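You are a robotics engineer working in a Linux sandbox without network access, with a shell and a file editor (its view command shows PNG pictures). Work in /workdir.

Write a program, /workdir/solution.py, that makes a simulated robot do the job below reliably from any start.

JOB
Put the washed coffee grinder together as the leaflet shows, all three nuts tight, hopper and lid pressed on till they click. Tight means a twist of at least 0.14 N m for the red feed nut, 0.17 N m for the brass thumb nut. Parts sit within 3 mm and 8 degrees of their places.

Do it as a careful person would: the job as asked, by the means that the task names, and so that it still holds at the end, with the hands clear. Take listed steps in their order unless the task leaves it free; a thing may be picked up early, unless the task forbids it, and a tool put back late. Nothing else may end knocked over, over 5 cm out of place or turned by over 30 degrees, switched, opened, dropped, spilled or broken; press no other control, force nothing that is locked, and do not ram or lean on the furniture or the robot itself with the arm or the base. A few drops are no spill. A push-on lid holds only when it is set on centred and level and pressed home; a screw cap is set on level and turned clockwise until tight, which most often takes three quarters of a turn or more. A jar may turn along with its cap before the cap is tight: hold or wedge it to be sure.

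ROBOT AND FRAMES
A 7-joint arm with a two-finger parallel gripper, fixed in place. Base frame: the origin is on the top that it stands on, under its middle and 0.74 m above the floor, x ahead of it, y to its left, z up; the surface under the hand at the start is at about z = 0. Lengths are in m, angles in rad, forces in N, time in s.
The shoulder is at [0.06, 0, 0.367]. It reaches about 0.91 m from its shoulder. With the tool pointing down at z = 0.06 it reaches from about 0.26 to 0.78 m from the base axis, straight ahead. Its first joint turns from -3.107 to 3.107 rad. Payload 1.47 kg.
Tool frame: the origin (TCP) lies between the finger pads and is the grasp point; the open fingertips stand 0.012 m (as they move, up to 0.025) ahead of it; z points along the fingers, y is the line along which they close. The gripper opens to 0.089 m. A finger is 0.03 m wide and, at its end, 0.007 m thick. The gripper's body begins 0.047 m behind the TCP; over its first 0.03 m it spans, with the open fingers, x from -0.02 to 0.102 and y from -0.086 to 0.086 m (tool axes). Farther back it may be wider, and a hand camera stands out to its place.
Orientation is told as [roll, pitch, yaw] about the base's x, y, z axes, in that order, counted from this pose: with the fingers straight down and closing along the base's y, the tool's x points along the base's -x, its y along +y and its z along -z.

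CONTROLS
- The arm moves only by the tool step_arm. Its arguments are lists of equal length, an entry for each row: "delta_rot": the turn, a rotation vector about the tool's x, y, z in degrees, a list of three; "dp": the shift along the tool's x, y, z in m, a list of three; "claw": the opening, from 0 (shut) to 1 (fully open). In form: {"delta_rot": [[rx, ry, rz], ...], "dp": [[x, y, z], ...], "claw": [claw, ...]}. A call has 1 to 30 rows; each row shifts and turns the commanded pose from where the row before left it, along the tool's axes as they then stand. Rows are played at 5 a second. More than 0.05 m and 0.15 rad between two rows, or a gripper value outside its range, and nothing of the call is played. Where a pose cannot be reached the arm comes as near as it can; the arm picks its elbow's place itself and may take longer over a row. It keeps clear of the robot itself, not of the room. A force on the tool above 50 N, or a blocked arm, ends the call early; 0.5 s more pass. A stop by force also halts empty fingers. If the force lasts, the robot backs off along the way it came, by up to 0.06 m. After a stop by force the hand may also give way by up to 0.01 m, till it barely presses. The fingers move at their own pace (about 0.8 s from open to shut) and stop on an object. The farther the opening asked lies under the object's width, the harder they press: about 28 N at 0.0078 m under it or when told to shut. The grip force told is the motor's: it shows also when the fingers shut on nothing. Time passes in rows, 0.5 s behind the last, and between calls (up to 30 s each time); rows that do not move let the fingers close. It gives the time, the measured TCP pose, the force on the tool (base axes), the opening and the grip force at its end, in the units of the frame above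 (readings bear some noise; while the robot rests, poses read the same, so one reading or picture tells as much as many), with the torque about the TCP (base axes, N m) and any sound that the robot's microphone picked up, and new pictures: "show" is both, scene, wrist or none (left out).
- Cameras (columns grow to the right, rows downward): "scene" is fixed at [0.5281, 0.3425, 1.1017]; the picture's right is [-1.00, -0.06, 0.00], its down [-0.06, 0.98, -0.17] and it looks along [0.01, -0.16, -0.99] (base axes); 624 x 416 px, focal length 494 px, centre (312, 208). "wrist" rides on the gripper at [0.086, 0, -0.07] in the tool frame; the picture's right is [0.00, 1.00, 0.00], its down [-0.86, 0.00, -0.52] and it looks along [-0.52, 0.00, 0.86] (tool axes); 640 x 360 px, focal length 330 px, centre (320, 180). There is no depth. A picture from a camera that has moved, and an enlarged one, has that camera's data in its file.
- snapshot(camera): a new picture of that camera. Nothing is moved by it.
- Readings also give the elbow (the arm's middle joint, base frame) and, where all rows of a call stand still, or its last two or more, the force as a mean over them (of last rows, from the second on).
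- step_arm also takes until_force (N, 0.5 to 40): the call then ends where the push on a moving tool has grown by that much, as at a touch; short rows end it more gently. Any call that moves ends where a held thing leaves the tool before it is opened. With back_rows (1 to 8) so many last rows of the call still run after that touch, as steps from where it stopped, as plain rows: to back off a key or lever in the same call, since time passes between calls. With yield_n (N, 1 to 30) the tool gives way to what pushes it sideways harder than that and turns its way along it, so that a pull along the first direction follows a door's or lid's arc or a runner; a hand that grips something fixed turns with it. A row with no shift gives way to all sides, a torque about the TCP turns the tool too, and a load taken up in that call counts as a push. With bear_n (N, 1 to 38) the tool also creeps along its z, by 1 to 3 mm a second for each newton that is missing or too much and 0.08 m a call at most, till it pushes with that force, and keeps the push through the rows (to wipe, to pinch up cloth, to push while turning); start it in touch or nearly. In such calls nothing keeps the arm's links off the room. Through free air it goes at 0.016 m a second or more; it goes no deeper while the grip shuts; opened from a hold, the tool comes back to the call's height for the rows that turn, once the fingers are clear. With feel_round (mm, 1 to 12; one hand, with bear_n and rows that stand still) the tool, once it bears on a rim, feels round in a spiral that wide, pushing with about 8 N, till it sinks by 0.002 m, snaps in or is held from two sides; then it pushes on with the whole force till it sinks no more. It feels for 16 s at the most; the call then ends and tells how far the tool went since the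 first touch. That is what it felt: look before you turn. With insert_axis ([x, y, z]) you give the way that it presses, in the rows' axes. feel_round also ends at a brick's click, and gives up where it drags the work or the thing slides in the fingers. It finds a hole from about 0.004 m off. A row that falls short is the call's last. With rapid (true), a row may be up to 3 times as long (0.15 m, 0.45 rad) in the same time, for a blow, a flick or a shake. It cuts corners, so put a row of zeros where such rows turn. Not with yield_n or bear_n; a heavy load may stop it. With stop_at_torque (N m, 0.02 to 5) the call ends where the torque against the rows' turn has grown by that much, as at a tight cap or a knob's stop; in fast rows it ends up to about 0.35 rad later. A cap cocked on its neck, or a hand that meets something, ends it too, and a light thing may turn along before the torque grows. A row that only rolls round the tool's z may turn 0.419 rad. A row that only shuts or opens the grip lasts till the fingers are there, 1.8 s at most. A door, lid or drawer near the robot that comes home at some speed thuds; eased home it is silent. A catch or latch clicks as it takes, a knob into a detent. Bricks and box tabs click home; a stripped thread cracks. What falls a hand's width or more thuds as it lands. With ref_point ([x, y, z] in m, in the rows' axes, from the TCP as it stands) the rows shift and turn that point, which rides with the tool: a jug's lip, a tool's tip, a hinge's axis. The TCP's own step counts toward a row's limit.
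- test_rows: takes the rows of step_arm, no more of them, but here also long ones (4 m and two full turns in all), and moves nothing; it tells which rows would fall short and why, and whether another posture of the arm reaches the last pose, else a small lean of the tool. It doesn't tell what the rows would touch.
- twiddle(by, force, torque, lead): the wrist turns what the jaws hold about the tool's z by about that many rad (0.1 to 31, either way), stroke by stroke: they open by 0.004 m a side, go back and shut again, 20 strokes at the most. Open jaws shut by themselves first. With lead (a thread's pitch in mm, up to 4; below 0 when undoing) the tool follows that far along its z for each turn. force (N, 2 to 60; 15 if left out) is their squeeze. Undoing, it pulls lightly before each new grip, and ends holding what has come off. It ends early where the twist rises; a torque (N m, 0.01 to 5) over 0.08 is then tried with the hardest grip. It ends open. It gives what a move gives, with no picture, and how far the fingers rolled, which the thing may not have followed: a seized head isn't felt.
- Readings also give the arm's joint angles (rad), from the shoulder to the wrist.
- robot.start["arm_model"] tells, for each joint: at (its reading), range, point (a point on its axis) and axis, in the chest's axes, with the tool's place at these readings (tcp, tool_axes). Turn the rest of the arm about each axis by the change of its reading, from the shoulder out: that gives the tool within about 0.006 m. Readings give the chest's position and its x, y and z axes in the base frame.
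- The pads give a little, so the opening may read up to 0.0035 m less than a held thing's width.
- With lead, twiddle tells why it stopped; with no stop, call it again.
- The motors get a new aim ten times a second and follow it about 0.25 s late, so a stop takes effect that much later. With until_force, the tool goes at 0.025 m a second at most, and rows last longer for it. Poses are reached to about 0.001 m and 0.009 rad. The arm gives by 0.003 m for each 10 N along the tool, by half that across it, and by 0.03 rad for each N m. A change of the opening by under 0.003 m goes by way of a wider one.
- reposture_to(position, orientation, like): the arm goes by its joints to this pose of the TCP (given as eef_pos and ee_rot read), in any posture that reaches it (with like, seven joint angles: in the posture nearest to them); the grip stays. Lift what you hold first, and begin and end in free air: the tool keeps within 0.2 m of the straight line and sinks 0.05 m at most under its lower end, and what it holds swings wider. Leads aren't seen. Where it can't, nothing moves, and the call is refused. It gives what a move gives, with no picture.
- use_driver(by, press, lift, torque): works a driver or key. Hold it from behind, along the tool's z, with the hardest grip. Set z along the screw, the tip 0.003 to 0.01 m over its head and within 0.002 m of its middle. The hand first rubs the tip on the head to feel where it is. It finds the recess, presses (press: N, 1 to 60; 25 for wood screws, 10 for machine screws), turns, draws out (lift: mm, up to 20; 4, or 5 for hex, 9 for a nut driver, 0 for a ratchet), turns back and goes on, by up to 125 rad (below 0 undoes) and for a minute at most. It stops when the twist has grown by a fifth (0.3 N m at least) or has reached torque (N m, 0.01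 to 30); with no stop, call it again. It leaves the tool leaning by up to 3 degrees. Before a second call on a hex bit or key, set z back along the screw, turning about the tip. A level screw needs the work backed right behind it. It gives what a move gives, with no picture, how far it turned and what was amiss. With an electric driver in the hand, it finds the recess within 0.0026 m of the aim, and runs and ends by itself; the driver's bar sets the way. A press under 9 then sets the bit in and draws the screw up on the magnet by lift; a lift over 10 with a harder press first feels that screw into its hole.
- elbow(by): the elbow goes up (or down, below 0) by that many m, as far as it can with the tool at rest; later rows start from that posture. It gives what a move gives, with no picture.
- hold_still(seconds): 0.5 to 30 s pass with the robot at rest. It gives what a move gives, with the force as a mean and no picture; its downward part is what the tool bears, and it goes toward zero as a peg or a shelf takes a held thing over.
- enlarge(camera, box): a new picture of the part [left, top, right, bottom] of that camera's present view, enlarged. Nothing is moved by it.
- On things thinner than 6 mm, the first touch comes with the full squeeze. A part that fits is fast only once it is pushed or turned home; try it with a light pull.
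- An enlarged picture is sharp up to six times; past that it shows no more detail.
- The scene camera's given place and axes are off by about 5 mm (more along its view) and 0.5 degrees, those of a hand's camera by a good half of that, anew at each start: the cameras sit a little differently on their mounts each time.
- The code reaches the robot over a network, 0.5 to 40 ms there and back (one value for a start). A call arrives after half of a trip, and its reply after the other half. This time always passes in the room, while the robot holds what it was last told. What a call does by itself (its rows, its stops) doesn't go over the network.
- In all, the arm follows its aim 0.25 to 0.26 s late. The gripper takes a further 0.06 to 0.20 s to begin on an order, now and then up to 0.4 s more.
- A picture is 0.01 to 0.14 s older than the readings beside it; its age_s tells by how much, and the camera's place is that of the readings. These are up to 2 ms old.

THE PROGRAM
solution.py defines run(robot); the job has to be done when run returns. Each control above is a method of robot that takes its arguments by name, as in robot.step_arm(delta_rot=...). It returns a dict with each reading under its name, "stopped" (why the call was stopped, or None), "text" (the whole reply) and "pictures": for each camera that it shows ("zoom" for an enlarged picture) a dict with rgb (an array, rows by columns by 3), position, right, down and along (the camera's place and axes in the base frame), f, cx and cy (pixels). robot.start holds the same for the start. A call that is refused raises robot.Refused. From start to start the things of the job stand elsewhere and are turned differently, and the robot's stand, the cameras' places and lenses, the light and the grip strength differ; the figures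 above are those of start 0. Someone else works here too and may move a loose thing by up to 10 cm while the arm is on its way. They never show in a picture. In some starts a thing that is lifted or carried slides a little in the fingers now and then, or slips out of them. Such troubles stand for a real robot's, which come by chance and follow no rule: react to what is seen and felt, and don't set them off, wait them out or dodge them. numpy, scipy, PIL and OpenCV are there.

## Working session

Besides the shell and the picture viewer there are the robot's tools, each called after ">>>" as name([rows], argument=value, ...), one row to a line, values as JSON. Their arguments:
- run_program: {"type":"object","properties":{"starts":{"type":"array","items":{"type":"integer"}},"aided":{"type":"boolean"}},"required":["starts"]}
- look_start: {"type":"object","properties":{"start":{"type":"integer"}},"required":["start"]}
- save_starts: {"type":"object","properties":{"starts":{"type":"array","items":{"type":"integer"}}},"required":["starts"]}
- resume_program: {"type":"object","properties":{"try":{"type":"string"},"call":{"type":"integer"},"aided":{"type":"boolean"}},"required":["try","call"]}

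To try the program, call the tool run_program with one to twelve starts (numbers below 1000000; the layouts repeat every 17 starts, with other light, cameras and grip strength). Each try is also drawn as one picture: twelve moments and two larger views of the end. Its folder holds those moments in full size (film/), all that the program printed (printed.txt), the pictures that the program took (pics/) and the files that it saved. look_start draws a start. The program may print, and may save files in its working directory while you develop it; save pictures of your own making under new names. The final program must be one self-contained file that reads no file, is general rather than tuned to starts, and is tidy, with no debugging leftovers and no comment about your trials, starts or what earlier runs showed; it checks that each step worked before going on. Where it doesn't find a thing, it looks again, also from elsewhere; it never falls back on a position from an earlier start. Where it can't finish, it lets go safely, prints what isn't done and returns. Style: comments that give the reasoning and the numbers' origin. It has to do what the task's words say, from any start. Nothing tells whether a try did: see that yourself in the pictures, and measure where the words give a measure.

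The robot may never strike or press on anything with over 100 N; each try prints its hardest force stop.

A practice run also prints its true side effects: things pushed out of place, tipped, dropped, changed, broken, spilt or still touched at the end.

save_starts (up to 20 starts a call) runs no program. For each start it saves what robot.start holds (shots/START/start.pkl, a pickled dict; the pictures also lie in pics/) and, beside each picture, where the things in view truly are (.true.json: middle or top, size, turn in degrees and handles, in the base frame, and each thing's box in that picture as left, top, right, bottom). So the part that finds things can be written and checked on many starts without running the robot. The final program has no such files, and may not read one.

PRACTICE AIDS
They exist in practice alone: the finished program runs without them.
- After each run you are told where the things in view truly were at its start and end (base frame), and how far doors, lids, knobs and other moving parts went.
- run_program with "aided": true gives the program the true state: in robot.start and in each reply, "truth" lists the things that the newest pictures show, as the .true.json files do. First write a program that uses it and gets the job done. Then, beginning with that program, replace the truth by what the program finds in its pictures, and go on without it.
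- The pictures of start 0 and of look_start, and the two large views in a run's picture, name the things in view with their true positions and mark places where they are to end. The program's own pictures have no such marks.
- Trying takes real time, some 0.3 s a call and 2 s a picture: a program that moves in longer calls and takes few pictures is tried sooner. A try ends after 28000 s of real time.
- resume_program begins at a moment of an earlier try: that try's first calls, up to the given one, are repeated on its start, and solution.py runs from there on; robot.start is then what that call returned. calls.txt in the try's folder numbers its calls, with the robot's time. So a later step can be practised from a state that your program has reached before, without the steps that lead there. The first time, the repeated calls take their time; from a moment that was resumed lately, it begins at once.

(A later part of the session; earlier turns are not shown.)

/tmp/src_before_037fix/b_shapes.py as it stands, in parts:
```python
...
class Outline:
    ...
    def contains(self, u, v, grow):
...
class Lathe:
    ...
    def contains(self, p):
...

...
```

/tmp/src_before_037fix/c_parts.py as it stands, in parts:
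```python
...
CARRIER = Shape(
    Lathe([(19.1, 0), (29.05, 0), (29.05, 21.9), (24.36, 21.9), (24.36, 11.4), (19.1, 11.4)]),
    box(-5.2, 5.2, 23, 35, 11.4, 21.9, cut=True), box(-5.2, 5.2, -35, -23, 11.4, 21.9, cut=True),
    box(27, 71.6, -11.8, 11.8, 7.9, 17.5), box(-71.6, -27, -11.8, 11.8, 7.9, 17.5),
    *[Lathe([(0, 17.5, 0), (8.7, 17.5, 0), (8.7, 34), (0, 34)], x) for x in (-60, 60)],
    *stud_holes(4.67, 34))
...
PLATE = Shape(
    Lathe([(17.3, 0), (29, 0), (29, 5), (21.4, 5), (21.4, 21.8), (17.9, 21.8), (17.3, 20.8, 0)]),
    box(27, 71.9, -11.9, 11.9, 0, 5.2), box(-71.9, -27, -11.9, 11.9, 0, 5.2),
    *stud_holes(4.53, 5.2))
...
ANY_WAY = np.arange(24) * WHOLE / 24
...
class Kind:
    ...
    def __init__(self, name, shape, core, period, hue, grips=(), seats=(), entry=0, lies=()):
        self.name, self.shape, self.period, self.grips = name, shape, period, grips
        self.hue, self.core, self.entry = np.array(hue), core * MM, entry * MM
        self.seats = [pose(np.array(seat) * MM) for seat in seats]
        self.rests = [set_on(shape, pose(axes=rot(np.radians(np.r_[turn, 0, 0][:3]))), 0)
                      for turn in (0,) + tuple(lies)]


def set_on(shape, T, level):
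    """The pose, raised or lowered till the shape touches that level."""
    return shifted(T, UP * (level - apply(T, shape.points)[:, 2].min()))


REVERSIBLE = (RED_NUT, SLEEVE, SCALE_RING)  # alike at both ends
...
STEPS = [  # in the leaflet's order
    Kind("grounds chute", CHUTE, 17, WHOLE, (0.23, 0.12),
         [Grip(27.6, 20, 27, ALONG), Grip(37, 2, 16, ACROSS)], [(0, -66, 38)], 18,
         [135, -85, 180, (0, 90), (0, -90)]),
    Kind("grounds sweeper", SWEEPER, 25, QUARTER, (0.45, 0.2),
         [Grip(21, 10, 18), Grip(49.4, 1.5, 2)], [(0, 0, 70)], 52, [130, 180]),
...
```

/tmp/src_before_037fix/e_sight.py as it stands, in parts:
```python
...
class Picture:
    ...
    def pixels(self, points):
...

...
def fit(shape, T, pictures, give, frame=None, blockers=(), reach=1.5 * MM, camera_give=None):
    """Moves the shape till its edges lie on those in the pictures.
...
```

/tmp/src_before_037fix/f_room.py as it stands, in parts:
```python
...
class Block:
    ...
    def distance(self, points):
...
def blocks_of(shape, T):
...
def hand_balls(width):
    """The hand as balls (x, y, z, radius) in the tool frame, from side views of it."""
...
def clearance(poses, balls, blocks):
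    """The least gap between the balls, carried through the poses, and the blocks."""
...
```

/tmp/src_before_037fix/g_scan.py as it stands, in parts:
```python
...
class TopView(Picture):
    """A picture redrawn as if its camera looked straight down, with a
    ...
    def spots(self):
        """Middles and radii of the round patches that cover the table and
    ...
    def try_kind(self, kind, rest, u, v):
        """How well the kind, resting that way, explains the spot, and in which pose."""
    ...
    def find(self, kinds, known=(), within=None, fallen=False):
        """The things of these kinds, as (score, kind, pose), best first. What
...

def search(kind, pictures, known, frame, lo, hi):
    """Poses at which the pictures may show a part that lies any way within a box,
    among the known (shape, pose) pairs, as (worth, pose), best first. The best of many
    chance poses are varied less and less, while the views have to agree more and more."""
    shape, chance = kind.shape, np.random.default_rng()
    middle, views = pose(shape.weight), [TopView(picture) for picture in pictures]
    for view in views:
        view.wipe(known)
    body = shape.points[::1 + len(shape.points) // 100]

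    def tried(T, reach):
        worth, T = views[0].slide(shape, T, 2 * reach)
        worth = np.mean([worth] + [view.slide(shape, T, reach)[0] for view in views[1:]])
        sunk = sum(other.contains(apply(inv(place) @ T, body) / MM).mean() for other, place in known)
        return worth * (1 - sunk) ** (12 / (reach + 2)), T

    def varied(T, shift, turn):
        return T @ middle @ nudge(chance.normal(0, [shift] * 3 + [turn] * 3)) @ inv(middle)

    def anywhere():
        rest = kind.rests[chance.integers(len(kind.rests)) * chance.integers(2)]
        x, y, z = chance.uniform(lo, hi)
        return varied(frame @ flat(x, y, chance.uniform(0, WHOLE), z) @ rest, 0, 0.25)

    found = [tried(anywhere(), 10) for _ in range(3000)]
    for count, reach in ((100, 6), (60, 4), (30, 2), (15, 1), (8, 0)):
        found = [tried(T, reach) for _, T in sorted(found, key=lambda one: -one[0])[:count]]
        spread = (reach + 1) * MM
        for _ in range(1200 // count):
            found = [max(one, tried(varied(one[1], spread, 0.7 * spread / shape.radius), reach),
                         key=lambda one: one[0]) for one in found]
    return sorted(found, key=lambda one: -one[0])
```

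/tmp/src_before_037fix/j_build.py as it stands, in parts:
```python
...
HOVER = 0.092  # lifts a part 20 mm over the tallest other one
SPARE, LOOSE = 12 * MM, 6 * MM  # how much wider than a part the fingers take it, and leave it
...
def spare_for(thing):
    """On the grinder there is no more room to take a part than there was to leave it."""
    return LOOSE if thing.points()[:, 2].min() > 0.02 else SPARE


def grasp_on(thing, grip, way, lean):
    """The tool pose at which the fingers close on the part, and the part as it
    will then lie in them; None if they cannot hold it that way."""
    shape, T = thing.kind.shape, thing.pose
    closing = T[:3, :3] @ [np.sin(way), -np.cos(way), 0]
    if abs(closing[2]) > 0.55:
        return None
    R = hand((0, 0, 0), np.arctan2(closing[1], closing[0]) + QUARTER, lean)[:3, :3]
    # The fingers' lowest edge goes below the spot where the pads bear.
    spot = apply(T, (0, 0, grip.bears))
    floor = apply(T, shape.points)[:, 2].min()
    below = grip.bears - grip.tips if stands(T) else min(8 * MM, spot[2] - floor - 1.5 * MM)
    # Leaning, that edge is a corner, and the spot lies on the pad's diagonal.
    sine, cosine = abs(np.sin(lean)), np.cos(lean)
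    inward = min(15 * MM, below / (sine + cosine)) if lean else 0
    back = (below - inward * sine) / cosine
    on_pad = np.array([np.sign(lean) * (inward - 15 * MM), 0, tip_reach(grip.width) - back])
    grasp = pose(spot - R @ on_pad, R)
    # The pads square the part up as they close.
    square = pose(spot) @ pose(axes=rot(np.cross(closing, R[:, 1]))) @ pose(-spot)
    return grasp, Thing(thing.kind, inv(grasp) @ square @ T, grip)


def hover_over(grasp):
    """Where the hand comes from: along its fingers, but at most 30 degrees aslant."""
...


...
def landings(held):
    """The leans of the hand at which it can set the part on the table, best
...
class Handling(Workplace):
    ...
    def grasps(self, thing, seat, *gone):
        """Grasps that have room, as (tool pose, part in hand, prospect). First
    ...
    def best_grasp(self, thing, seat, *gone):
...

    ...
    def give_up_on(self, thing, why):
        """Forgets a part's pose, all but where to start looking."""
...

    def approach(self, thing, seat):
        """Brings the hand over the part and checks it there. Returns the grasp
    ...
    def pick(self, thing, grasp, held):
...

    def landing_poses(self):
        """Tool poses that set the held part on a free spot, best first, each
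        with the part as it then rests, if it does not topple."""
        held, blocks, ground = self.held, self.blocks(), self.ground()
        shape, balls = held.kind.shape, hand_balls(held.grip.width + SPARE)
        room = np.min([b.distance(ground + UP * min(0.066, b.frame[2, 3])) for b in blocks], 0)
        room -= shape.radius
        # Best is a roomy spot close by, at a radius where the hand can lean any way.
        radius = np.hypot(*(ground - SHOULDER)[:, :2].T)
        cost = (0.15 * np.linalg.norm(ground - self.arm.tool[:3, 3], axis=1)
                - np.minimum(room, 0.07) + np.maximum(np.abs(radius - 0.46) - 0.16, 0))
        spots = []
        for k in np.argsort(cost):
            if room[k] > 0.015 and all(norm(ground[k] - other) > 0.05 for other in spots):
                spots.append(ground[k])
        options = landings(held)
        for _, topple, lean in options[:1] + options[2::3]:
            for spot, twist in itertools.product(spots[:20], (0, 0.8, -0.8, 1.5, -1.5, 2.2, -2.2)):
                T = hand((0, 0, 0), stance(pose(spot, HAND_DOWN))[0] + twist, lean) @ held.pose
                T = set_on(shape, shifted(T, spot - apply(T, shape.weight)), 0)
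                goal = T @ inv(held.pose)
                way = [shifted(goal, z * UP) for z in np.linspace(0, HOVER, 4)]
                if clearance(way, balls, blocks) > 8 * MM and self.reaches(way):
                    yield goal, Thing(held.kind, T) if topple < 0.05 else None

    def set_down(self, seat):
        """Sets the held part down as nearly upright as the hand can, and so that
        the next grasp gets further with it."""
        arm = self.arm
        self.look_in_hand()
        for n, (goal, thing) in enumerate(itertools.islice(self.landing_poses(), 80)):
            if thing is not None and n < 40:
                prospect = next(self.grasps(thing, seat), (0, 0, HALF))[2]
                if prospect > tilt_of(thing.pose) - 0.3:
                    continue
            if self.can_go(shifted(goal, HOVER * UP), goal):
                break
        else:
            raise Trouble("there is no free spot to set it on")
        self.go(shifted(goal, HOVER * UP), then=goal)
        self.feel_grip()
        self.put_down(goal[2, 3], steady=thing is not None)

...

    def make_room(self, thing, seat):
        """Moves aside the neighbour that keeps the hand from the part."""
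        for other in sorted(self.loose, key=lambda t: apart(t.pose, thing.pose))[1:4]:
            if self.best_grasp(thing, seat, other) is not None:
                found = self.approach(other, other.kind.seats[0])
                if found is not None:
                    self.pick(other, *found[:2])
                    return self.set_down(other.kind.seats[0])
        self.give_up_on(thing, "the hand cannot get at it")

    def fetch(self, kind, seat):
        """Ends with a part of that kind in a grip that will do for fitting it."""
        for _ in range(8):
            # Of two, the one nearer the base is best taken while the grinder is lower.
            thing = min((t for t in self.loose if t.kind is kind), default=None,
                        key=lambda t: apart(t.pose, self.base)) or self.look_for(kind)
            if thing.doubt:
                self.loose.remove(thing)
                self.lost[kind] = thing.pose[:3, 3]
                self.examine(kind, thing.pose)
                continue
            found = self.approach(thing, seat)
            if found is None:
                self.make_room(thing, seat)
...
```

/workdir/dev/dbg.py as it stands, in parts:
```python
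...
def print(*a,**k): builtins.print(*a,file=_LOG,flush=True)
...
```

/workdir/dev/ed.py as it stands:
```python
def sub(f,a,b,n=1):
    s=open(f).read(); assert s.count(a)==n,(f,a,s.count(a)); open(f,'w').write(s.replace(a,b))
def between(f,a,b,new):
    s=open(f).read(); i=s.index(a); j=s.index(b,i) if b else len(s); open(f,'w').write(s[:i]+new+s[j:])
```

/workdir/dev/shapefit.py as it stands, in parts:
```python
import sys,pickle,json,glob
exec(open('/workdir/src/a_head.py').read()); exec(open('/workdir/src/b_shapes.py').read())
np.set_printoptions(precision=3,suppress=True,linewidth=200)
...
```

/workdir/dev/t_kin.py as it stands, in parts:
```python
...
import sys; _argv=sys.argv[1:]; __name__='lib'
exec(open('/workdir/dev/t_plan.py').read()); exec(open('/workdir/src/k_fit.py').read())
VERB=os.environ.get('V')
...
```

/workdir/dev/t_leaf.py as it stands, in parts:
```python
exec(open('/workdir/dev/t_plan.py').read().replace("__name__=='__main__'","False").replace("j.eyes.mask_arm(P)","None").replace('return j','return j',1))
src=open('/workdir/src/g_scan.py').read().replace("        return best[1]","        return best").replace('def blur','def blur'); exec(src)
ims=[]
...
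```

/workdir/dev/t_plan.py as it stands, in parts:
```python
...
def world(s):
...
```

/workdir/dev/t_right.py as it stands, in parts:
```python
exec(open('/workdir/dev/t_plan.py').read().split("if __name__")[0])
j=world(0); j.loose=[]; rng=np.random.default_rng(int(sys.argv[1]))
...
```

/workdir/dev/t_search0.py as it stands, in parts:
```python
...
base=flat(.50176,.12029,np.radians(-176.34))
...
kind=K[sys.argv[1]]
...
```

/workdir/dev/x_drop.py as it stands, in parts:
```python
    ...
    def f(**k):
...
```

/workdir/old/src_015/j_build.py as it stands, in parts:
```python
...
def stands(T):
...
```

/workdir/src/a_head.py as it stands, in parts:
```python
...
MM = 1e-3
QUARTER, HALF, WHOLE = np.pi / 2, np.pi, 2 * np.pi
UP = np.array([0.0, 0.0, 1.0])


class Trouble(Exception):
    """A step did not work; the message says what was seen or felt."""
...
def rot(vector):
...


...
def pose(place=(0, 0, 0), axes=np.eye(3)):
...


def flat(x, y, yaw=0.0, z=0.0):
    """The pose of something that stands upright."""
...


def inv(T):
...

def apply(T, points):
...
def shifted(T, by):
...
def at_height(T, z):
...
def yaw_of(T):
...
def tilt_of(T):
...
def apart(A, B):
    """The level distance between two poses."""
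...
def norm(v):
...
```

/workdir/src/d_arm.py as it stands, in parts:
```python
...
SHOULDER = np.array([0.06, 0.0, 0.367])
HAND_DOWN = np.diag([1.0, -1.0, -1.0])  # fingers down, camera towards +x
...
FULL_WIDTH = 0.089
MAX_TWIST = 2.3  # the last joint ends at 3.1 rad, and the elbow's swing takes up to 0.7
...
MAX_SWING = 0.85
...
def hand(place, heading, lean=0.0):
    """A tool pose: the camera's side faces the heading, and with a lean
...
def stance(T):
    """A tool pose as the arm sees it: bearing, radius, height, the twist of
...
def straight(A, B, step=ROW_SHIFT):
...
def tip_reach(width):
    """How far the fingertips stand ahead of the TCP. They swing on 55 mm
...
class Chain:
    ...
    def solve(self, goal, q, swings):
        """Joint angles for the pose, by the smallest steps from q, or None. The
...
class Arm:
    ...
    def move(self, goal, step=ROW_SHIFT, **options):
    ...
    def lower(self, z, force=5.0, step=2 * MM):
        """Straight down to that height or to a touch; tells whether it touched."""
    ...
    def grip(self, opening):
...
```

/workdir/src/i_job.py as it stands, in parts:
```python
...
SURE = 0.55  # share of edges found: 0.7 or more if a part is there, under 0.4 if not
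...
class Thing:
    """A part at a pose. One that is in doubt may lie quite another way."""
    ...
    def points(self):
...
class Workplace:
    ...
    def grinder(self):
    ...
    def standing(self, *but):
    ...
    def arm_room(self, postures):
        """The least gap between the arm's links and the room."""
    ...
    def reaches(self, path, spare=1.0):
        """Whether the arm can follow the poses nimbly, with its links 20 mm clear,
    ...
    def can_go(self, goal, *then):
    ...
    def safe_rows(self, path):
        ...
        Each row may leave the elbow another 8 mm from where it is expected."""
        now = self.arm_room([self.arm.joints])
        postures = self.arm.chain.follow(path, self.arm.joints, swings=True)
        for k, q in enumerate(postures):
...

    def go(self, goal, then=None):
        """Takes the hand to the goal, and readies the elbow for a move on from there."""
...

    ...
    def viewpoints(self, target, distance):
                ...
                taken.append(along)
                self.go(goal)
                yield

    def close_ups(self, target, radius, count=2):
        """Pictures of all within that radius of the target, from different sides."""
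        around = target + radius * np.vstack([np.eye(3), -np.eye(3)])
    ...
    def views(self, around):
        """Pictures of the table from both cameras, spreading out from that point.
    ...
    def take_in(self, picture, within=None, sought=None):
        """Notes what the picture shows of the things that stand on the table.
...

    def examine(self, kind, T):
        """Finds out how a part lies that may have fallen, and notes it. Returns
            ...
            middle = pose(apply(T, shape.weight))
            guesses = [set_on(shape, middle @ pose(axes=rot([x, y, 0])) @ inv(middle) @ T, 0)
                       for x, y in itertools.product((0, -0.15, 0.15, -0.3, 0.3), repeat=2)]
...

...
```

```bash
cd /workdir; export OMP_NUM_THREADS=1; cat > /tmp/e.py <<'E'
exec(open('/workdir/dev/ed.py').read())
import os; os.chdir('/workdir/src')
between('i_job.py','''        now = self.arm_room([self.arm.joints])
''','''    def go(self''','''        q = self.arm.joints
        least = min(self.arm_room([q]) - MM, 4 * MM)
        for k, T in enumerate(path):
            q = self.arm.chain.solve(T, q, swings=True)
            if q is not None and self.arm_room([q]) < least + min(8 * MM * k, 0.12):
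                return k
            if q is None or abs(q[2]) > MAX_SWING:
                return max(k, 1)
        return len(path)

''')
between('g_scan.py','''def search(''','''    """Poses at which''','''def sunk(shape, T, known):
    """The share of the shape that would lie inside the known (shape, pose) pairs."""
    body = apply(T, shape.points[::1 + len(shape.points) // 100])
    return sum(other.contains(apply(inv(place), body) / MM).mean() for other, place in known)


def search(kind, pictures, known, frame, lo, hi):
''')
sub('g_scan.py','''    body = shape.points[::1 + len(shape.points) // 100]

    def tried''','''
    def tried''')
sub('g_scan.py','''        sunk = sum(other.contains(apply(inv(place) @ T, body) / MM).mean() for other, place in known)
        return worth * (1 - sunk) ** (12 / (reach + 2)), T''','''        return worth * max(1 - sunk(shape, T, known), 0) ** (12 / (reach + 2)), T''')
sub('g_scan.py','''    return sorted(found, key=lambda one: -one[0])
''','''    return sorted(found, key=lambda one: -one[0])


''')
between('i_job.py','''    def examine(self''',None,'''    def examine(self, kind, *guesses):
        """Finds out how a part lies that may have fallen, and notes it. Returns
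        it, or None if close pictures from two sides do not show it."""
        shape, guesses = kind.shape, list(guesses)
        middle, on_table = apply(guesses[0], shape.weight), foot_of(shape, guesses[0]) < 0.025
        pictures = self.close_ups(middle, shape.radius + 0.035)

        def tried(T):
            # It may lean on something, or rest a little otherwise than reckoned.
            T, share, _ = fit(shape, T, pictures, [3 * MM, 3 * MM, MM, 0.04, 0.04, 0.15],
                              blockers=self.standing(), reach=2.5 * MM)
            # From above, a nut upside down is much like an upright one sunk by 5 mm.
            afloat = min(abs(foot_of(shape, T)) / (4 * MM), 1) * on_table
            return share * (1 - sunk(shape, T, self.grinder())) - afloat / 4, share, T

        for view in map(TopView, pictures if on_table else []):
            expected = view.pixels(middle)
            u, v = next((spot[:2] for spot in view.spots()
                         if norm(spot[:2] - expected) < 15 + shape.radius / MM / 2), expected)
            guesses += [view.try_kind(kind, rest, u, v)[1] for rest in kind.rests]
        worth, share, T = max(map(tried, guesses), key=lambda one: one[0])
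        if worth < 0.75 and on_table:
            middle = pose(apply(T, shape.weight))
            guesses = [set_on(shape, middle @ pose(axes=rot([x, y, 0])) @ inv(middle) @ T, 0)
                       for x, y in itertools.product((0, -0.15, 0.15, -0.3, 0.3), repeat=2)]
            worth, share, T = max(map(tried, [T] + guesses), key=lambda one: one[0])
        if share < SURE:
            return None
        if shape in REVERSIBLE and T[2, 2] < -0.5:
            T = T @ pose((0, 0, shape.height), HAND_DOWN)
        thing = Thing(kind, flat(*T[:2, 3], yaw_of(T)) if stands(T) and T[2, 3] < 0.01 else T)
        thing.measured = True
        self.loose.append(thing)
        return thing

    def finds_on_table(self, kind):
        for picture in self.views(self.lost.get(kind, self.arm.tool[:3, 3])):
            view = self.take_in(picture, sought=kind)
            yield from ([T] for _, _, T in view.find([kind], self.standing(), fallen=True))

    def finds_on_grinder(self, kind):
        top = max(apply(T, shape.points)[:, 2].max() for shape, T in self.grinder())
        pictures = self.close_ups(self.base[:3, 3] + (top - 0.02) * UP, 0.09, 3)
        found = search(kind, pictures, self.grinder(), self.base,
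                       (-0.08, -0.05, 0.07), (0.08, 0.06, top))
        for worth, T in found:
            if worth > 0.15:
                yield [T] + [other for _, other in found if apart(T, other) < 0.015]

    def look_for(self, kind):
        """Finds a part that is not where it was, however it lies."""
        tried = []
        for guesses in itertools.chain(self.finds_on_table(kind), self.finds_on_grinder(kind)):
            if all(norm(guesses[0][:3, 3] - place) > 0.015 for place in tried):
                tried.append(guesses[0][:3, 3])
                if self.examine(kind, *guesses) is not None:
                    return
        raise Trouble("the %s is nowhere to be seen" % kind.name)

''')
sub('c_parts.py','''def set_on(shape, T, level):
    """The pose, raised or lowered till the shape touches that level."""
    return shifted(T, UP * (level - apply(T, shape.points)[:, 2].min()))
''','''def foot_of(shape, T):
    return apply(T, shape.points)[:, 2].min()


def set_on(shape, T):
    """The pose, raised or lowered till the shape touches the table."""
    return shifted(T, -UP * foot_of(shape, T))
''')
sub('c_parts.py','''np.r_[turn, 0, 0][:3]))), 0)''','''np.r_[turn, 0, 0][:3]))))''')
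sub('i_job.py','''@ inv(middle) @ T, 0)''','''@ inv(middle) @ T)''')
sub('j_build.py','''spot - apply(T, shape.weight)), 0)''','''spot - apply(T, shape.weight)))''')
sub('j_build.py','''    floor = apply(T, shape.points)[:, 2].min()
    below = grip.bears - grip.tips if stands(T) else min(8 * MM, spot[2] - floor - 1.5 * MM)
''','''    below = (grip.bears - grip.tips if stands(T)
             else min(8 * MM, spot[2] - foot_of(shape, T) - 1.5 * MM))
''')
sub('j_build.py','''thing.points()[:, 2].min() > 0.02''','''foot_of(thing.kind.shape, thing.pose) > 0.02''')
sub('j_build.py','''            # Of two, the one nearer the base is best taken while the grinder is lower.
            thing = min((t for t in self.loose if t.kind is kind), default=None,
                        key=lambda t: apart(t.pose, self.base)) or self.look_for(kind)
''','''            # A missing one is found before its twin goes on, as it may be in the way.
            while [t.kind for t in self.loose + self.fitted].count(kind) < len(kind.seats):
                self.look_for(kind)
            # Of two, the one nearer the base is best taken while the grinder is lower.
            thing = min((t for t in self.loose if t.kind is kind),
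                        key=lambda t: apart(t.pose, self.base))
''')
E
python3 /tmp/e.py; grep -n "set_on(" src/*.py dev/*.py; cat dev/t_search0.py | head -50
```

```text
src/c_parts.py:104:        self.rests = [set_on(shape, pose(axes=rot(np.radians(np.r_[turn, 0, 0][:3]))))
src/c_parts.py:112:def set_on(shape, T):
src/i_job.py:433:            guesses = [set_on(shape, middle @ pose(axes=rot([x, y, 0])) @ inv(middle) @ T)
src/j_build.py:299:                T = set_on(shape, shifted(T, spot - apply(T, shape.weight)))
dev/t_right.py:18:        ax=goal[:3,1]; best=min((set_on(kind.shape,pose(T[:3,3],rot(ax*a)@T[:3,:3]),0) for a in np.linspace(-L[0][1]-.03,L[0][1]+.03,41)),key=lambda U:apply(U,kind.shape.weight)[2])
exec(open('/workdir/dev/common.py').read())
base=flat(.50176,.12029,np.radians(-176.34))
K={k.name:k for k in STEPS}
known=[(BASE,base)]+[(k.shape,base@s) for k in STEPS[:7] for s in k.seats]
pics=[shot('/workdir/runs/036_start203/pics/%d_zoom'%n) for n in (511,515,519)]
told=pose([.086,0,-.07],np.array([[0,1,0],[-.86,0,-.52],[-.52,0,.86]]).T)
for p in pics: p.camera=p.camera@pose(np.array([-1.08,-1.23,-.74])*MM,rot(np.radians([-.24,.1,-.33])))
t0=time.time()
views=[TopView(p) for p in pics]
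for v in views: v.wipe(known)
print(time.time()-t0)
kind=K[sys.argv[1]]
F=search(kind,pics,known,base,(-.08,-.05,.07),(.08,.06,.14))
print(time.time()-t0)
for w,T in F: print('%.3f'%w,(inv(base)@T)[:3,3]*1e3,'tilt %.0f yaw %.0f'%(np.degrees(tilt_of(T)),np.degrees(yaw_of(inv(base)@T))))
T,share,_=fit(kind.shape,F[0][1],pics,[3*MM]*3+[.1]*3,blockers=known,reach=2.5*MM); print(share,T[:3,3],np.degrees(tilt_of(T)))
tile([draw(p,[(kind.shape,T,known)]) for p in pics]+[cv2.resize(np.dstack([np.clip(views[0].edge_maps.sum(0)*2,0,255).astype('u1')]*3),(640,360))],2)
```

```bash
cd /workdir; export OMP_NUM_THREADS=1; sed -i 's/T\[:3,:3\]),0) for a/T[:3,:3])) for a/' dev/t_right.py; cat > /tmp/e.py <<'E'
exec(open('/workdir/dev/ed.py').read())
import os; os.chdir('/workdir/src')
between('j_build.py','''    def landing_poses(self):''','''        options = landings(held)
''','''    def spot_costs(self, spots, blocks, radius):
        """For spots on the table: the room round a part of that radius there, and a
        cost that is least with room to spare and where the hand can lean any way."""
        room = np.min([b.distance(spots + UP * min(0.066, b.frame[2, 3])) for b in blocks], 0)
        out = np.hypot(*(spots - SHOULDER)[:, :2].T)
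        return room - radius, (np.maximum(np.abs(out - 0.49) - 0.13, 0)
                               - np.minimum(room - radius, 0.07))

    def landing_poses(self):
        """Tool poses that set the held part on a free spot, best first, each
        with the part as it then rests, if it does not topple."""
        held, blocks, ground = self.held, self.blocks(), self.ground()
        shape, balls = held.kind.shape, hand_balls(held.grip.width + SPARE)
        room, cost = self.spot_costs(ground, blocks, shape.radius)
        spots = []
        for k in np.argsort(cost + 0.15 * np.linalg.norm(ground - self.arm.tool[:3, 3], axis=1)):
            if room[k] > 0.015 and all(norm(ground[k] - other) > 0.05 for other in spots):
                spots.append(ground[k])
''')
sub('j_build.py','''                if prospect > tilt_of(thing.pose) - 0.3:
                    continue
''','''                same_spot = not stands(thing.pose) and apart(goal, arm.tool) < 0.06
                if same_spot or prospect > tilt_of(thing.pose) - 0.3:
                    continue
''')
between('j_build.py','''    def make_room(self''','''    def fetch(''','''    def shifts(self, thing):
        """Level shifts that drive the part into nothing and towards no edge of the
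        table, best first. Chance decides between like ones, so a second try differs."""
        shape, points, blocks = thing.kind.shape, thing.points()[::3], self.blocks(thing)
        spot, ground = apply(thing.pose, shape.weight) * [1, 1, 0], self.ground()

        def hazards(shift):
            touching = np.min([block.distance(points + shift) for block in blocks], 0) < 2 * MM
            outside = np.linalg.norm(ground - spot - shift, axis=1).min()
            return np.array([touching.mean() / 0.05, max(outside, 0.02) / (5 * MM)])

        shifts = np.array([rot(UP * way)[:, 0] * far for way in ANY_WAY for far in (0.04, 0.08)])
        # Pushed on its broad side a part goes straightest, and one on its edge falls over.
        depths = np.ptp(points @ shifts.T, axis=0) / np.linalg.norm(shifts, axis=1)
        costs = self.spot_costs(spot + shifts, blocks, shape.radius)[1] + 0.3 * depths
        for shift in shifts[np.argsort(costs + CHANCE.uniform(0, 0.02, len(costs)))]:
            if all((hazards(k * shift) < hazards(0) + 1).all() for k in (0.1, 0.3, 0.6, 1)):
                yield shift

    def pushes(self, thing):
        """Tool poses from which the shut fingers can push the part, each with the shift.
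        They push low on a standing part, so that it slides, and high on a fallen one."""
        shape, balls, blocks = thing.kind.shape, hand_balls(0), self.blocks(thing)
        own, heights = blocks_of(shape, thing.pose), thing.points()[:, 2]
        z = max(heights.min() + 3 * MM, (heights.max() - 0.015) * (not stands(thing.pose)))
        middle = np.r_[apply(thing.pose, shape.weight)[:2], z]
        for shift, lean, turn in ((shift, lean, turn * QUARTER) for shift in self.shifts(thing)
                                  for lean in (0, 0.3, -0.3, 0.6) for turn in (1, 3, 0, 2)):
            T = hand(middle + UP * 15 * MM * abs(np.sin(lean)),
                     np.arctan2(shift[1], shift[0]) + turn, lean) @ pose(-UP * tip_reach(0))
            if abs(stance(T)[3]) > MAX_TWIST:
                continue
            for back in np.arange(0, 0.15, 3 * MM):
                start = shifted(T, -back * shift / norm(shift))
                way = straight(shifted(start, HOVER * UP), start, 0.012)
                if clearance(way, balls, own) > 3 * MM:
                    break
            way += straight(start, shifted(start, shift), 0.012)
            if clearance(way, balls, blocks) > 3 * MM and self.reaches(way[::2]):
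                yield start, shift

    def push_clear(self, thing):
        """Pushes the part out of its corner, with less than the 5 N that shift the base."""
        arm = self.arm
        for start, shift in itertools.islice(self.pushes(thing), 30):
            hover = shifted(start, HOVER * UP)
            if self.can_go(hover, start, shifted(start, shift)):
                arm.grip(0)
                self.go(hover, then=start)
                if not arm.lower(start[2, 3], force=4, step=4 * MM):
                    arm.move(shifted(start, shift), step=5 * MM, until_force=4)
                    thing.pose = shifted(thing.pose, (arm.tool - start)[:3, 3] * [1, 1, 0])
                    arm.move(shifted(arm.aim, -0.1 * (arm.aim - start)[:3, 3]))
                arm.move(at_height(arm.aim, hover[2, 3]), step=0.02)
                return
        self.give_up_on(thing, "the hand cannot get at it")

    def make_room(self, thing, seat):
        """Moves aside the neighbour that keeps the hand from the part, or else the part."""
        for other in sorted(self.loose, key=lambda t: apart(t.pose, thing.pose))[1:4]:
            if self.best_grasp(thing, seat, other) is not None:
                found = self.approach(other, other.kind.seats[0])
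                if found is not None:
                    self.pick(other, *found[:2])
                    return self.set_down(other.kind.seats[0])
        thing.doubt = True
        if thing.measured:
            self.push_clear(thing)

''')
sub('j_build.py','''        for _ in range(8):
            # A missing''','''        for _ in range(12):
            # A missing''')
sub('a_head.py','''UP = np.array([0.0, 0.0, 1.0])
''','''UP = np.array([0.0, 0.0, 1.0])
CHANCE = np.random.default_rng()
''')
sub('g_scan.py','''    shape, chance = kind.shape, np.random.default_rng()
    middle, views = pose(shape.weight), [TopView(picture) for picture in pictures]
''','''    shape, views = kind.shape, [TopView(picture) for picture in pictures]
    middle = pose(shape.weight)
''')
s=open('g_scan.py').read().replace('chance.normal','CHANCE.normal').replace('chance.integers','CHANCE.integers').replace('chance.uniform','CHANCE.uniform'); open('g_scan.py','w').write(s)
sub('i_job.py','''                self.go(goal)
                yield
''','''                self.go(goal)
                if self.held is None and self.arm.opening < FULL_WIDTH:
                    self.arm.grip(FULL_WIDTH)  # out of the camera's way
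                yield
''')
E
python3 /tmp/e.py; cat > dev/t_dead.py <<'E'
"""random fallen parts near obstacles: is there a grasp, or pushes that lead to one?  t_dead.py seed n layouts"""
import sys; _argv=sys.argv[1:]; __name__='lib'
exec(open('/workdir/dev/t_plan.py').read())
rng=np.random.default_rng(int(_argv[0]))
for s in map(int,_argv[2:]):
    w=world(s); all_=list(w.loose); j=w
    for n in range(int(_argv[1])):
        i=rng.integers(len(STEPS)); kind=STEPS[i]
        j.fitted=[Thing(k,seat) for k in STEPS[:i] for seat in k.seats]; j.loose=[t for t in all_ if STEPS.index(t.kind)>i]
        rest=kind.rests[rng.integers(len(kind.rests))]; G=j.ground(); blocks=j.blocks(); where=rng.choice(['base','base','leaflet','stand'])
        for _ in range(20000):
            c={'base':j.base[:2,3]+rng.uniform(-.16,.16,2),'leaflet':j.leaflet[:2,3]+rng.uniform(-.3,.3,2),'stand':rng.uniform(-.3,.3,2)}[where]
            T=flat(*c,rng.uniform(0,WHOLE))@rest; t=Thing(kind,T)
            if np.linalg.norm(G[:,:2]-c,axis=1).min()>.05: continue
            P=t.points()[::5]; d=min(b.distance(P).min() for b in blocks)
            if 0<d<.012 and stance(T@pose(axes=HAND_DOWN))[1]<.8: break
        else: continue
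        j.loose.append(t); out=''; t0=time.time(); p0=T[:2,3].copy()
        for k in range(4):
            if next(j.grasps(t,kind.seats[0]),None): out+='grasp'; break
            if any(next(j.grasps(t,kind.seats[0],o),None) for o in sorted(j.loose,key=lambda o:apart(o.pose,t.pose))[1:3] if apart(o.pose,t.pose)<.12): out+='neighbour'; break
            t1=time.time(); p=next(j.pushes(t),None)
            if p is None: out+='DEAD(%d shifts)'%len(list(j.shifts(t))); break
            out+='push%.0f(%.0fs) '%(norm(p[1])*1e3,time.time()-t1); t.pose=shifted(t.pose,p[1])
            if kind.shape in(PLATE,CARRIER) and 1<tilt_of(t.pose)<2.2: t.pose=flat(*t.pose[:2,3],yaw_of(t.pose))
        print(s,where,kind.name,'tilt %.0f'%np.degrees(tilt_of(rest)),p0,'r%.2f'%norm(p0-SHOULDER[:2]),(inv(j.base)@T)[:2,3]*1e3 if where=='base' else (inv(j.leaflet)@T)[:2,3]*1e3 if where=='leaflet' else '',out,'%.0fs'%(time.time()-t0),flush=True)
E
(timeout 500 python3 dev/t_dead.py 1 10 0 1 2 3 4 5 > /tmp/k1.txt 2>&1 &  timeout 500 python3 dev/t_dead.py 1 10 8 9 10 11 12 13 > /tmp/k2.txt 2>&1; wait); cat /tmp/k1.txt /tmp/k2.txt | grep -c " grasp"; cat /tmp/k1.txt /tmp/k2.txt | grep "push\|DEAD\|Error\|line"; cat /tmp/k1.txt /tmp/k2.txt | wc -l
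```

```text
67
0 base grinder lid tilt 0 [0.451 0.088] r0.40 [ 10.788 -81.325] DEAD(26 shifts) 16s
0 stand spacer sleeve tilt 0 [-0.05   0.125] r0.17  DEAD(14 shifts) 4s
0 leaflet cone burr tilt 118 [ 0.492 -0.288] r0.52 [246.005  57.135] DEAD(17 shifts) 4s
0 base cone burr tilt 118 [0.302 0.166] r0.29 [90.998 66.021] DEAD(17 shifts) 6s
0 stand grounds chute tilt 85 [0.276 0.182] r0.28  push40(2s) push40(3s) DEAD(24 shifts) 13s
0 base grinder lid tilt 145 [0.445 0.025] r0.39 [-52.117 -74.345] push40(5s) DEAD(26 shifts) 22s
0 stand grounds sweeper tilt 130 [0.138 0.011] r0.08  DEAD(24 shifts) 9s
1 base orange scale ring tilt 0 [ 0.313 -0.269] r0.37 [ 61.437 -76.76 ] push80(1s) grasp 12s
1 base brass thumb nut tilt 90 [ 0.505 -0.238] r0.50 [-105.354   23.266] DEAD(27 shifts) 7s
1 stand burr carrier tilt 0 [ 0.165 -0.113] r0.15  push80(4s) grasp 5s
1 stand orange scale ring tilt 90 [ 0.038 -0.143] r0.14  DEAD(18 shifts) 4s
2 stand grounds sweeper tilt 0 [-0.069 -0.276] r0.30  DEAD(26 shifts) 10s
2 leaflet red feed nut tilt 90 [ 0.22  -0.299] r0.34 [372.527 118.277] push80(1s) grasp 3s
2 leaflet ring burr tilt 90 [ 0.355 -0.335] r0.45 [276.941  15.542] DEAD(11 shifts) 4s
2 stand cone burr tilt 0 [ 0.117 -0.076] r0.09  DEAD(27 shifts) 6s
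2 leaflet ring burr tilt 180 [ 0.322 -0.654] r0.70 [ 11.048 194.383] DEAD(21 shifts) 7s
2 leaflet grounds sweeper tilt 130 [ 0.394 -0.344] r0.48 [250.465 -14.345] DEAD(10 shifts) 7s
2 base grinder lid tilt 145 [ 0.334 -0.373] r0.46 [-71.847 -75.553] DEAD(6 shifts) 7s
2 base spacer sleeve tilt 90 [ 0.291 -0.382] r0.45 [-109.948  -53.389] DEAD(28 shifts) 6s
3 leaflet brass thumb nut tilt 0 [ 0.437 -0.062] r0.38 [241.217 -18.422] DEAD(25 shifts) 6s
3 base bean hopper tilt 180 [0.381 0.204] r0.38 [-112.485  -20.562] push80(1s) grasp 7s
3 base brass thumb nut tilt 0 [0.326 0.289] r0.39 [-66.307  69.964] DEAD(18 shifts) 14s
3 base brass thumb nut tilt 0 [0.355 0.33 ] r0.44 [-16.648  65.551] DEAD(13 shifts) 8s
4 base ring burr tilt 90 [ 0.275 -0.195] r0.29 [-84.727  85.905] push80(0s) grasp 2s
4 stand ring burr tilt 0 [0.079 0.132] r0.13  DEAD(30 shifts) 9s
4 stand grounds sweeper tilt 0 [-0.087 -0.182] r0.23  DEAD(19 shifts) 9s
4 base brass thumb nut tilt 0 [ 0.314 -0.001] r0.25 [94.148  0.973] DEAD(25 shifts) 11s
5 stand brass thumb nut tilt 51 [0.127 0.036] r0.08  DEAD(26 shifts) 5s
5 stand brass thumb nut tilt 0 [0.107 0.076] r0.09  DEAD(25 shifts) 6s
5 stand ring burr tilt 180 [0.073 0.136] r0.14  DEAD(16 shifts) 8s
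8 stand burr carrier tilt 180 [0.087 0.132] r0.13  DEAD(27 shifts) 11s
8 base orange scale ring tilt 90 [ 0.489 -0.25 ] r0.50 [-84.438 -74.133] push80(1s) grasp 4s
8 stand throat plate tilt 180 [ 0.149 -0.034] r0.10  DEAD(30 shifts) 14s
8 stand grinder lid tilt 145 [ 0.14  -0.055] r0.10  DEAD(28 shifts) 9s
8 leaflet orange scale ring tilt 90 [ 0.377 -0.646] r0.72 [-58.092 122.271] DEAD(2 shifts) 2s
9 base grounds chute tilt 0 [ 0.448 -0.21 ] r0.44 [106.604  54.06 ] push80(0s) grasp 1s
9 leaflet ring burr tilt 90 [ 0.32 -0.26] r0.37 [ 255.825 -115.225] push40(0s) grasp 2s
9 stand bean hopper tilt 180 [ 0.158 -0.149] r0.18  push80(1s) push80(0s) push40(0s) push40(0s)  22s
9 stand grounds chute tilt 85 [0.063 0.132] r0.13  DEAD(28 shifts) 6s
9 stand throat plate tilt 114 [0.142 0.095] r0.13  DEAD(28 shifts) 9s
9 base cone burr tilt 90 [ 0.308 -0.036] r0.25 [-103.543  -22.113] push80(4s) push40(1s) DEAD(41 shifts) 16s
9 stand cone burr tilt 90 [0.095 0.103] r0.11  DEAD(26 shifts) 5s
9 stand bean hopper tilt 90 [ 0.267 -0.159] r0.26  push80(0s) grasp 3s
10 base grounds sweeper tilt 130 [ 0.213 -0.402] r0.43 [179.617 -50.526] push80(1s) grasp 6s
10 stand brass thumb nut tilt 90 [ 0.149 -0.012] r0.09  DEAD(28 shifts) 5s
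10 stand orange scale ring tilt 90 [-0.047 -0.151] r0.18  push40(2s) push40(2s) push40(3s) DEAD(33 shifts) 17s
10 leaflet grounds chute tilt 85 [ 0.124 -0.573] r0.58 [197.019 122.425] DEAD(5 shifts) 2s
11 base brass thumb nut tilt 51 [ 0.498 -0.388] r0.58 [-97.242  36.747] push80(1s) grasp 4s
11 leaflet burr carrier tilt 90 [ 0.298 -0.417] r0.48 [279.189 -63.26 ] push80(0s) grasp 0s
11 base brass thumb nut tilt 90 [ 0.365 -0.365] r0.48 [29.598 81.44 ] DEAD(23 shifts) 7s
11 stand grounds sweeper tilt 180 [ 0.104 -0.112] r0.12  DEAD(25 shifts) 10s
11 base red feed nut tilt 0 [ 0.321 -0.295] r0.39 [101.631  41.325] push80(1s) grasp 9s
12 base orange scale ring tilt 90 [ 0.307 -0.031] r0.25 [-112.83     8.355] push40(2s) grasp 7s
12 base orange scale ring tilt 90 [ 0.311 -0.032] r0.25 [-108.715   10.725] DEAD(18 shifts) 9s
12 leaflet bean hopper tilt 90 [ 0.134 -0.376] r0.38 [239.668  33.252] DEAD(17 shifts) 5s
12 base throat plate tilt 180 [ 0.418 -0.032] r0.36 [-37.404  90.165] push40(7s) grasp 18s
13 stand grinder lid tilt 0 [0.125 0.087] r0.11  DEAD(28 shifts) 9s
13 stand brass thumb nut tilt 90 [-0.027 -0.125] r0.15  DEAD(26 shifts) 5s
13 base orange scale ring tilt 90 [ 0.414 -0.05 ] r0.36 [-87.516  86.817] push80(0s) grasp 3s
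13 stand grinder lid tilt 0 [-0.081 -0.286] r0.32  DEAD(25 shifts) 9s
120
```

```bash
cd /workdir; export OMP_NUM_THREADS=1; cat > /tmp/a.py <<'E'
import sys; __name__='lib'
exec(open('/workdir/dev/t_plan.py').read())
from collections import Counter
K={k.name:k for k in STEPS}
def case(s,name,x,y,rest=0,yaw=0):
    j=world(s); kind=K[name]; i=STEPS.index(kind)
    j.fitted=[Thing(k,seat) for k in STEPS[:i] for seat in k.seats]; j.loose=[t for t in j.loose if STEPS.index(t.kind)>i]
    thing=Thing(kind,flat(x,y,yaw)@kind.rests[rest]); j.loose.append(thing); self=j
    print(s,name,'base',j.base[:2,3],np.degrees(yaw_of(j.base)),'leaflet',j.leaflet[:2,3],np.degrees(yaw_of(j.leaflet)),'grasp',next(j.grasps(thing,kind.seats[0]),None) is not None)
    shape, balls, blocks = thing.kind.shape, hand_balls(0), self.blocks(thing)
    own, heights = blocks_of(shape, thing.pose), thing.points()[:, 2]
    z = max(heights.min() + 3 * MM, (heights.max() - 0.015) * (not stands(thing.pose)))
    middle = np.r_[apply(thing.pose, shape.weight)[:2], z]; C=Counter()
    for shift in self.shifts(thing):
      for lean,turn,side in itertools.product((0,.3,-.3,.6,-.6,.9),range(4),(0,-.009,.009)):
            h=np.arctan2(shift[1], shift[0])
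            T = hand(middle + UP * 15 * MM * abs(np.sin(lean))+side*rot(UP*h)[:,1], h + turn*QUARTER, lean) @ pose(-UP * tip_reach(0))
            if abs(stance(T)[3]) > MAX_TWIST: continue
            for back in np.arange(0, 0.15, 3 * MM):
                start = shifted(T, -back * shift / norm(shift))
                way = straight(hover_over(start), start, 0.012)
                if clearance(way, balls, own) > 3 * MM: break
            way2=straight(shifted(start, HOVER * UP), start, 0.012)+ straight(start, shifted(start, shift), 0.012)
            way += straight(start, shifted(start, shift), 0.012)
            if clearance(way, balls, blocks) < 3 * MM: C['hand']+=1
            elif not self.reaches(way[::2]): C['arm']+=1
            else: C['ok lean %.1f turn %d side %d%s'%(lean,turn%2,side!=0,' slant only'*int(clearance(way2,balls,blocks)<3*MM))]+=1
    print('  ',dict(C),flush=True)
case(3,'brass thumb nut',.326,.289)
case(3,'brass thumb nut',.355,.33)
case(3,'brass thumb nut',.437,-.062)
case(5,'red feed nut',.307,-.389)
case(0,'grinder lid',.451,.088)
case(2,'grounds sweeper',.394,-.344)
case(4,'brass thumb nut',.314,-.001)
E
time python3 /tmp/a.py
```

```text
3 brass thumb nut base [0.42  0.312] 59.99999999999999 leaflet [ 0.671 -0.122] 170.0 grasp False
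   {'hand': 919, 'ok lean 0.6 turn 1 side 1': 6, 'ok lean -0.6 turn 1 side 1': 6, 'arm': 2, 'ok lean -0.3 turn 1 side 1': 4, 'ok lean 0.9 turn 1 side 1': 3, 'ok lean 0.9 turn 1 side 0': 3, 'ok lean 0.0 turn 1 side 1': 1}
3 brass thumb nut base [0.42  0.312] 59.99999999999999 leaflet [ 0.671 -0.122] 170.0 grasp False
   {'hand': 672, 'ok lean -0.3 turn 1 side 1': 2, 'ok lean 0.6 turn 1 side 1': 2, 'ok lean -0.6 turn 1 side 1': 2, 'ok lean 0.9 turn 1 side 1': 2}
3 brass thumb nut base [0.42  0.312] 59.99999999999999 leaflet [ 0.671 -0.122] 170.0 grasp False
   {'hand': 1432, 'arm': 20}
5 red feed nut base [ 0.402 -0.267] 137.0 leaflet [ 0.456 -0.576] 133.54099631982083 grasp False
   {'hand': 1337, 'arm': 5, 'ok lean 0.9 turn 1 side 0': 2, 'ok lean 0.9 turn 1 side 1': 2}
0 grinder lid base [0.37  0.076] 91.0 leaflet [ 0.733 -0.214] -176.0 grasp False
   {'hand': 1338, 'ok lean -0.6 turn 1 side 1': 8}
2 grounds sweeper base [ 0.337 -0.269] 42.0 leaflet [ 0.499 -0.572] 118.00000000000001 grasp False
   {'hand': 486}
4 brass thumb nut base [ 0.338 -0.092] 104.0 leaflet [ 0.383 -0.501] 132.0 grasp False
   {'hand': 1318, 'arm': 20, 'ok lean -0.3 turn 1 side 1': 2}
real	2m42.435s
user	2m40.177s
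sys	0m2.312s
```

```bash
cd /workdir; export OMP_NUM_THREADS=1; cat > /tmp/e.py <<'E'
exec(open('/workdir/dev/ed.py').read())
import os; os.chdir('/workdir/src')
between('j_build.py','''    def pushes(self''','''    def push_clear(''','''    def pushes(self, thing):
        """Tool poses from which the flat of the shut fingers can push the part, each with
        the shift. They push low on a standing part, so that it slides, high on a fallen one."""
        shape, balls, blocks = thing.kind.shape, hand_balls(0), self.blocks(thing)
        own, heights = blocks_of(shape, thing.pose), thing.points()[:, 2]
        z = max(heights.min() + 3 * MM, (heights.max() - 0.015) * (not stands(thing.pose)))
        x, y, _ = apply(thing.pose, shape.weight)
        for shift, aside, lean, side in itertools.product(
                self.shifts(thing), (0, 9 * MM, -9 * MM), (0, 0.3, -0.3, 0.6, -0.6, 0.9), (1, -1)):
            heading = np.arctan2(shift[1], shift[0]) + side * QUARTER
            tips = apply(flat(x, y, heading, z), (aside, 0, 15 * MM * abs(np.sin(lean))))
            T = hand(tips, heading, lean) @ pose(-UP * tip_reach(0))
            if abs(stance(T)[3]) > MAX_TWIST:
                continue
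            for back in np.arange(0, 0.15, 3 * MM):
                start = shifted(T, -back * shift / norm(shift))
                way = straight(shifted(start, HOVER * UP), start, 0.012)
                if clearance(way, balls, own) > 3 * MM:
                    break
            way += straight(start, shifted(start, shift), 0.012)
            if clearance(way, balls, blocks) > 3 * MM and self.reaches(way[::2]):
                yield start, shift

''')
E
python3 /tmp/e.py; sed -i "s/\['base','base','leaflet','stand'\]/['base','base','base','leaflet']/" dev/t_dead.py; (timeout 540 python3 dev/t_dead.py 2 10 0 1 2 3 4 5 > /tmp/k1.txt 2>&1 &  timeout 540 python3 dev/t_dead.py 2 10 8 9 10 11 12 13 > /tmp/k2.txt 2>&1; wait); cat /tmp/k1.txt /tmp/k2.txt | grep -c " grasp"; cat /tmp/k1.txt /tmp/k2.txt | grep "push\|DEAD\|Error\|line"; cat /tmp/k1.txt /tmp/k2.txt | wc -l
```

```text
90
0 leaflet red feed nut tilt 90 [0.467 0.075] r0.41 [ 244.711 -306.948] DEAD(13 shifts) 9s
0 leaflet burr carrier tilt 90 [ 0.467 -0.065] r0.41 [ 254.913 -167.277] push80(1s) grasp 1s
0 leaflet grinder lid tilt 180 [0.452 0.049] r0.39 [ 262.464 -281.817] push80(6s) grasp 17s
1 base grounds sweeper tilt 130 [ 0.329 -0.272] r0.38 [ 51.283 -63.627] push40(2s) DEAD(12 shifts) 23s
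1 base bean hopper tilt 73 [ 0.481 -0.329] r0.53 [-28.802  77.88 ] push80(7s) grasp 11s
1 base burr carrier tilt 90 [ 0.381 -0.385] r0.50 [83.427 55.974] push80(2s) grasp 2s
1 base burr carrier tilt 90 [ 0.268 -0.222] r0.30 [  65.221 -141.372] push80(1s) DEAD(26 shifts) 27s
1 base brass thumb nut tilt 0 [ 0.387 -0.212] r0.39 [-31.781 -72.482] DEAD(10 shifts) 14s
2 leaflet spacer sleeve tilt 90 [ 0.374 -0.34 ] r0.46 [263.936   1.418] DEAD(15 shifts) 5s
2 base spacer sleeve tilt 90 [ 0.217 -0.29 ] r0.33 [-103.565   64.875] push80(1s) grasp 3s
2 base grinder lid tilt 180 [ 0.337 -0.372] r0.46 [-68.687 -76.921] DEAD(5 shifts) 10s
2 leaflet ring burr tilt 0 [ 0.413 -0.684] r0.77 [-58.467 128.949] DEAD(8 shifts) 7s
2 leaflet bean hopper tilt 90 [ 0.463 -0.322] r0.52 [237.468 -85.981] push80(1s) grasp 3s
3 leaflet grounds sweeper tilt 130 [ 0.83  -0.021] r0.77 [-138.93  -127.557] push40(6s) push40(9s) push40(6s) push40(9s)  53s
3 base orange scale ring tilt 90 [0.334 0.251] r0.37 [-95.267  43.958] push80(1s) grasp 3s
3 base ring burr tilt 180 [0.477 0.264] r0.49 [-13.267 -73.26 ] DEAD(23 shifts) 16s
3 base orange scale ring tilt 90 [0.374 0.225] r0.39 [-98.03   -3.354] push80(5s) grasp 7s
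4 base ring burr tilt 90 [ 0.454 -0.086] r0.40 [ -21.806 -114.509] push80(2s) grasp 3s
4 base brass thumb nut tilt 180 [ 0.305 -0.003] r0.24 [94.883  9.952] push40(9s) push40(8s) grasp 30s
4 base orange scale ring tilt 90 [ 0.242 -0.109] r0.21 [ 7.362 96.545] push40(5s) grasp 7s
4 base spacer sleeve tilt 0 [ 0.328 -0.195] r0.33 [-97.407  34.408] push40(8s) grasp 12s
5 base brass thumb nut tilt 51 [ 0.49 -0.32] r0.54 [-100.73   -21.383] push80(4s) grasp 8s
5 base grounds chute tilt 0 [ 0.456 -0.371] r0.54 [-110.286   38.786] DEAD(13 shifts) 8s
5 base throat plate tilt 180 [ 0.526 -0.301] r0.55 [-113.84   -59.686] push80(3s) grasp 12s
5 leaflet ring burr tilt 90 [ 0.363 -0.665] r0.73 [ -1.169 128.171] DEAD(5 shifts) 4s
8 leaflet red feed nut tilt 90 [ 0.479 -0.236] r0.48 [ 140.995 -250.696] push80(1s) grasp 2s
8 base brass thumb nut tilt 51 [ 0.292 -0.295] r0.38 [-84.267 127.757] push40(3s) push80(2s) push40(9s) push40(2s)  24s
8 base brass thumb nut tilt 180 [ 0.326 -0.21 ] r0.34 [-9.192 75.303] push80(2s) DEAD(12 shifts) 17s
8 base brass thumb nut tilt 51 [ 0.335 -0.227] r0.36 [-27.894  70.813] push40(2s) grasp 6s
8 leaflet red feed nut tilt 0 [ 0.236 -0.506] r0.54 [140.539 112.254] DEAD(2 shifts) 3s
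9 base spacer sleeve tilt 0 [ 0.352 -0.027] r0.29 [-97.491  23.053] push40(1s) neighbour 18s
9 base grinder lid tilt 0 [ 0.292 -0.173] r0.29 [ 21.256 -82.305] push40(9s) push40(9s) grasp 38s
9 base grounds sweeper tilt 130 [ 0.253 -0.139] r0.24 [ -23.713 -107.471] push80(1s) grasp 9s
9 leaflet bean hopper tilt 180 [ 0.403 -0.233] r0.41 [ 217.472 -193.819] push80(2s) grasp 10s
10 base spacer sleeve tilt 90 [ 0.366 -0.358] r0.47 [74.687 69.683] push80(1s) grasp 6s
10 base red feed nut tilt 0 [ 0.421 -0.251] r0.44 [-45.034  74.588] push80(1s) grasp 5s
10 base burr carrier tilt 90 [ 0.176 -0.15 ] r0.19 [ -32.969 -190.23 ] push80(1s) grasp 1s
11 base brass thumb nut tilt 0 [ 0.337 -0.442] r0.52 [ 17.117 161.813] push40(8s) grasp 13s
11 base brass thumb nut tilt 180 [ 0.505 -0.385] r0.59 [-102.06    30.841] push80(1s) grasp 6s
11 base throat plate tilt 114 [ 0.309 -0.398] r0.47 [ 62.502 137.081] push80(1s) grasp 3s
11 base spacer sleeve tilt 0 [ 0.502 -0.28 ] r0.52 [-49.303 -59.714] push80(1s) grasp 10s
11 leaflet spacer sleeve tilt 90 [ 0.414 -0.394] r0.53 [ 211.083 -160.243] DEAD(22 shifts) 10s
11 base brass thumb nut tilt 51 [ 0.49  -0.275] r0.51 [-36.624 -58.009] DEAD(26 shifts) 12s
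11 base orange scale ring tilt 90 [ 0.345 -0.357] r0.46 [50.883 83.405] push80(2s) grasp 3s
11 base grounds chute tilt 135 [ 0.319 -0.277] r0.38 [112.413  25.949] push80(1s) grasp 2s
11 base brass thumb nut tilt 90 [ 0.49  -0.372] r0.57 [-83.299  27.091] push80(4s) push40(1s) push40(1s) grasp 9s
12 base grinder lid tilt 180 [ 0.277 -0.134] r0.25 [-56.121 -83.378] push40(7s) DEAD(26 shifts) 39s
12 leaflet red feed nut tilt 90 [ 0.095 -0.425] r0.43 [229.869  94.756] DEAD(12 shifts) 5s
13 base burr carrier tilt 90 [ 0.397 -0.021] r0.34 [-116.135  104.644] push80(1s) grasp 1s
13 leaflet brass thumb nut tilt 51 [ 0.531 -0.532] r0.71 [  17.487 -120.799] push40(4s) grasp 5s
13 base grinder lid tilt 180 [ 0.369 -0.208] r0.37 [-53.83  -73.786] push80(7s) grasp 18s
120
```

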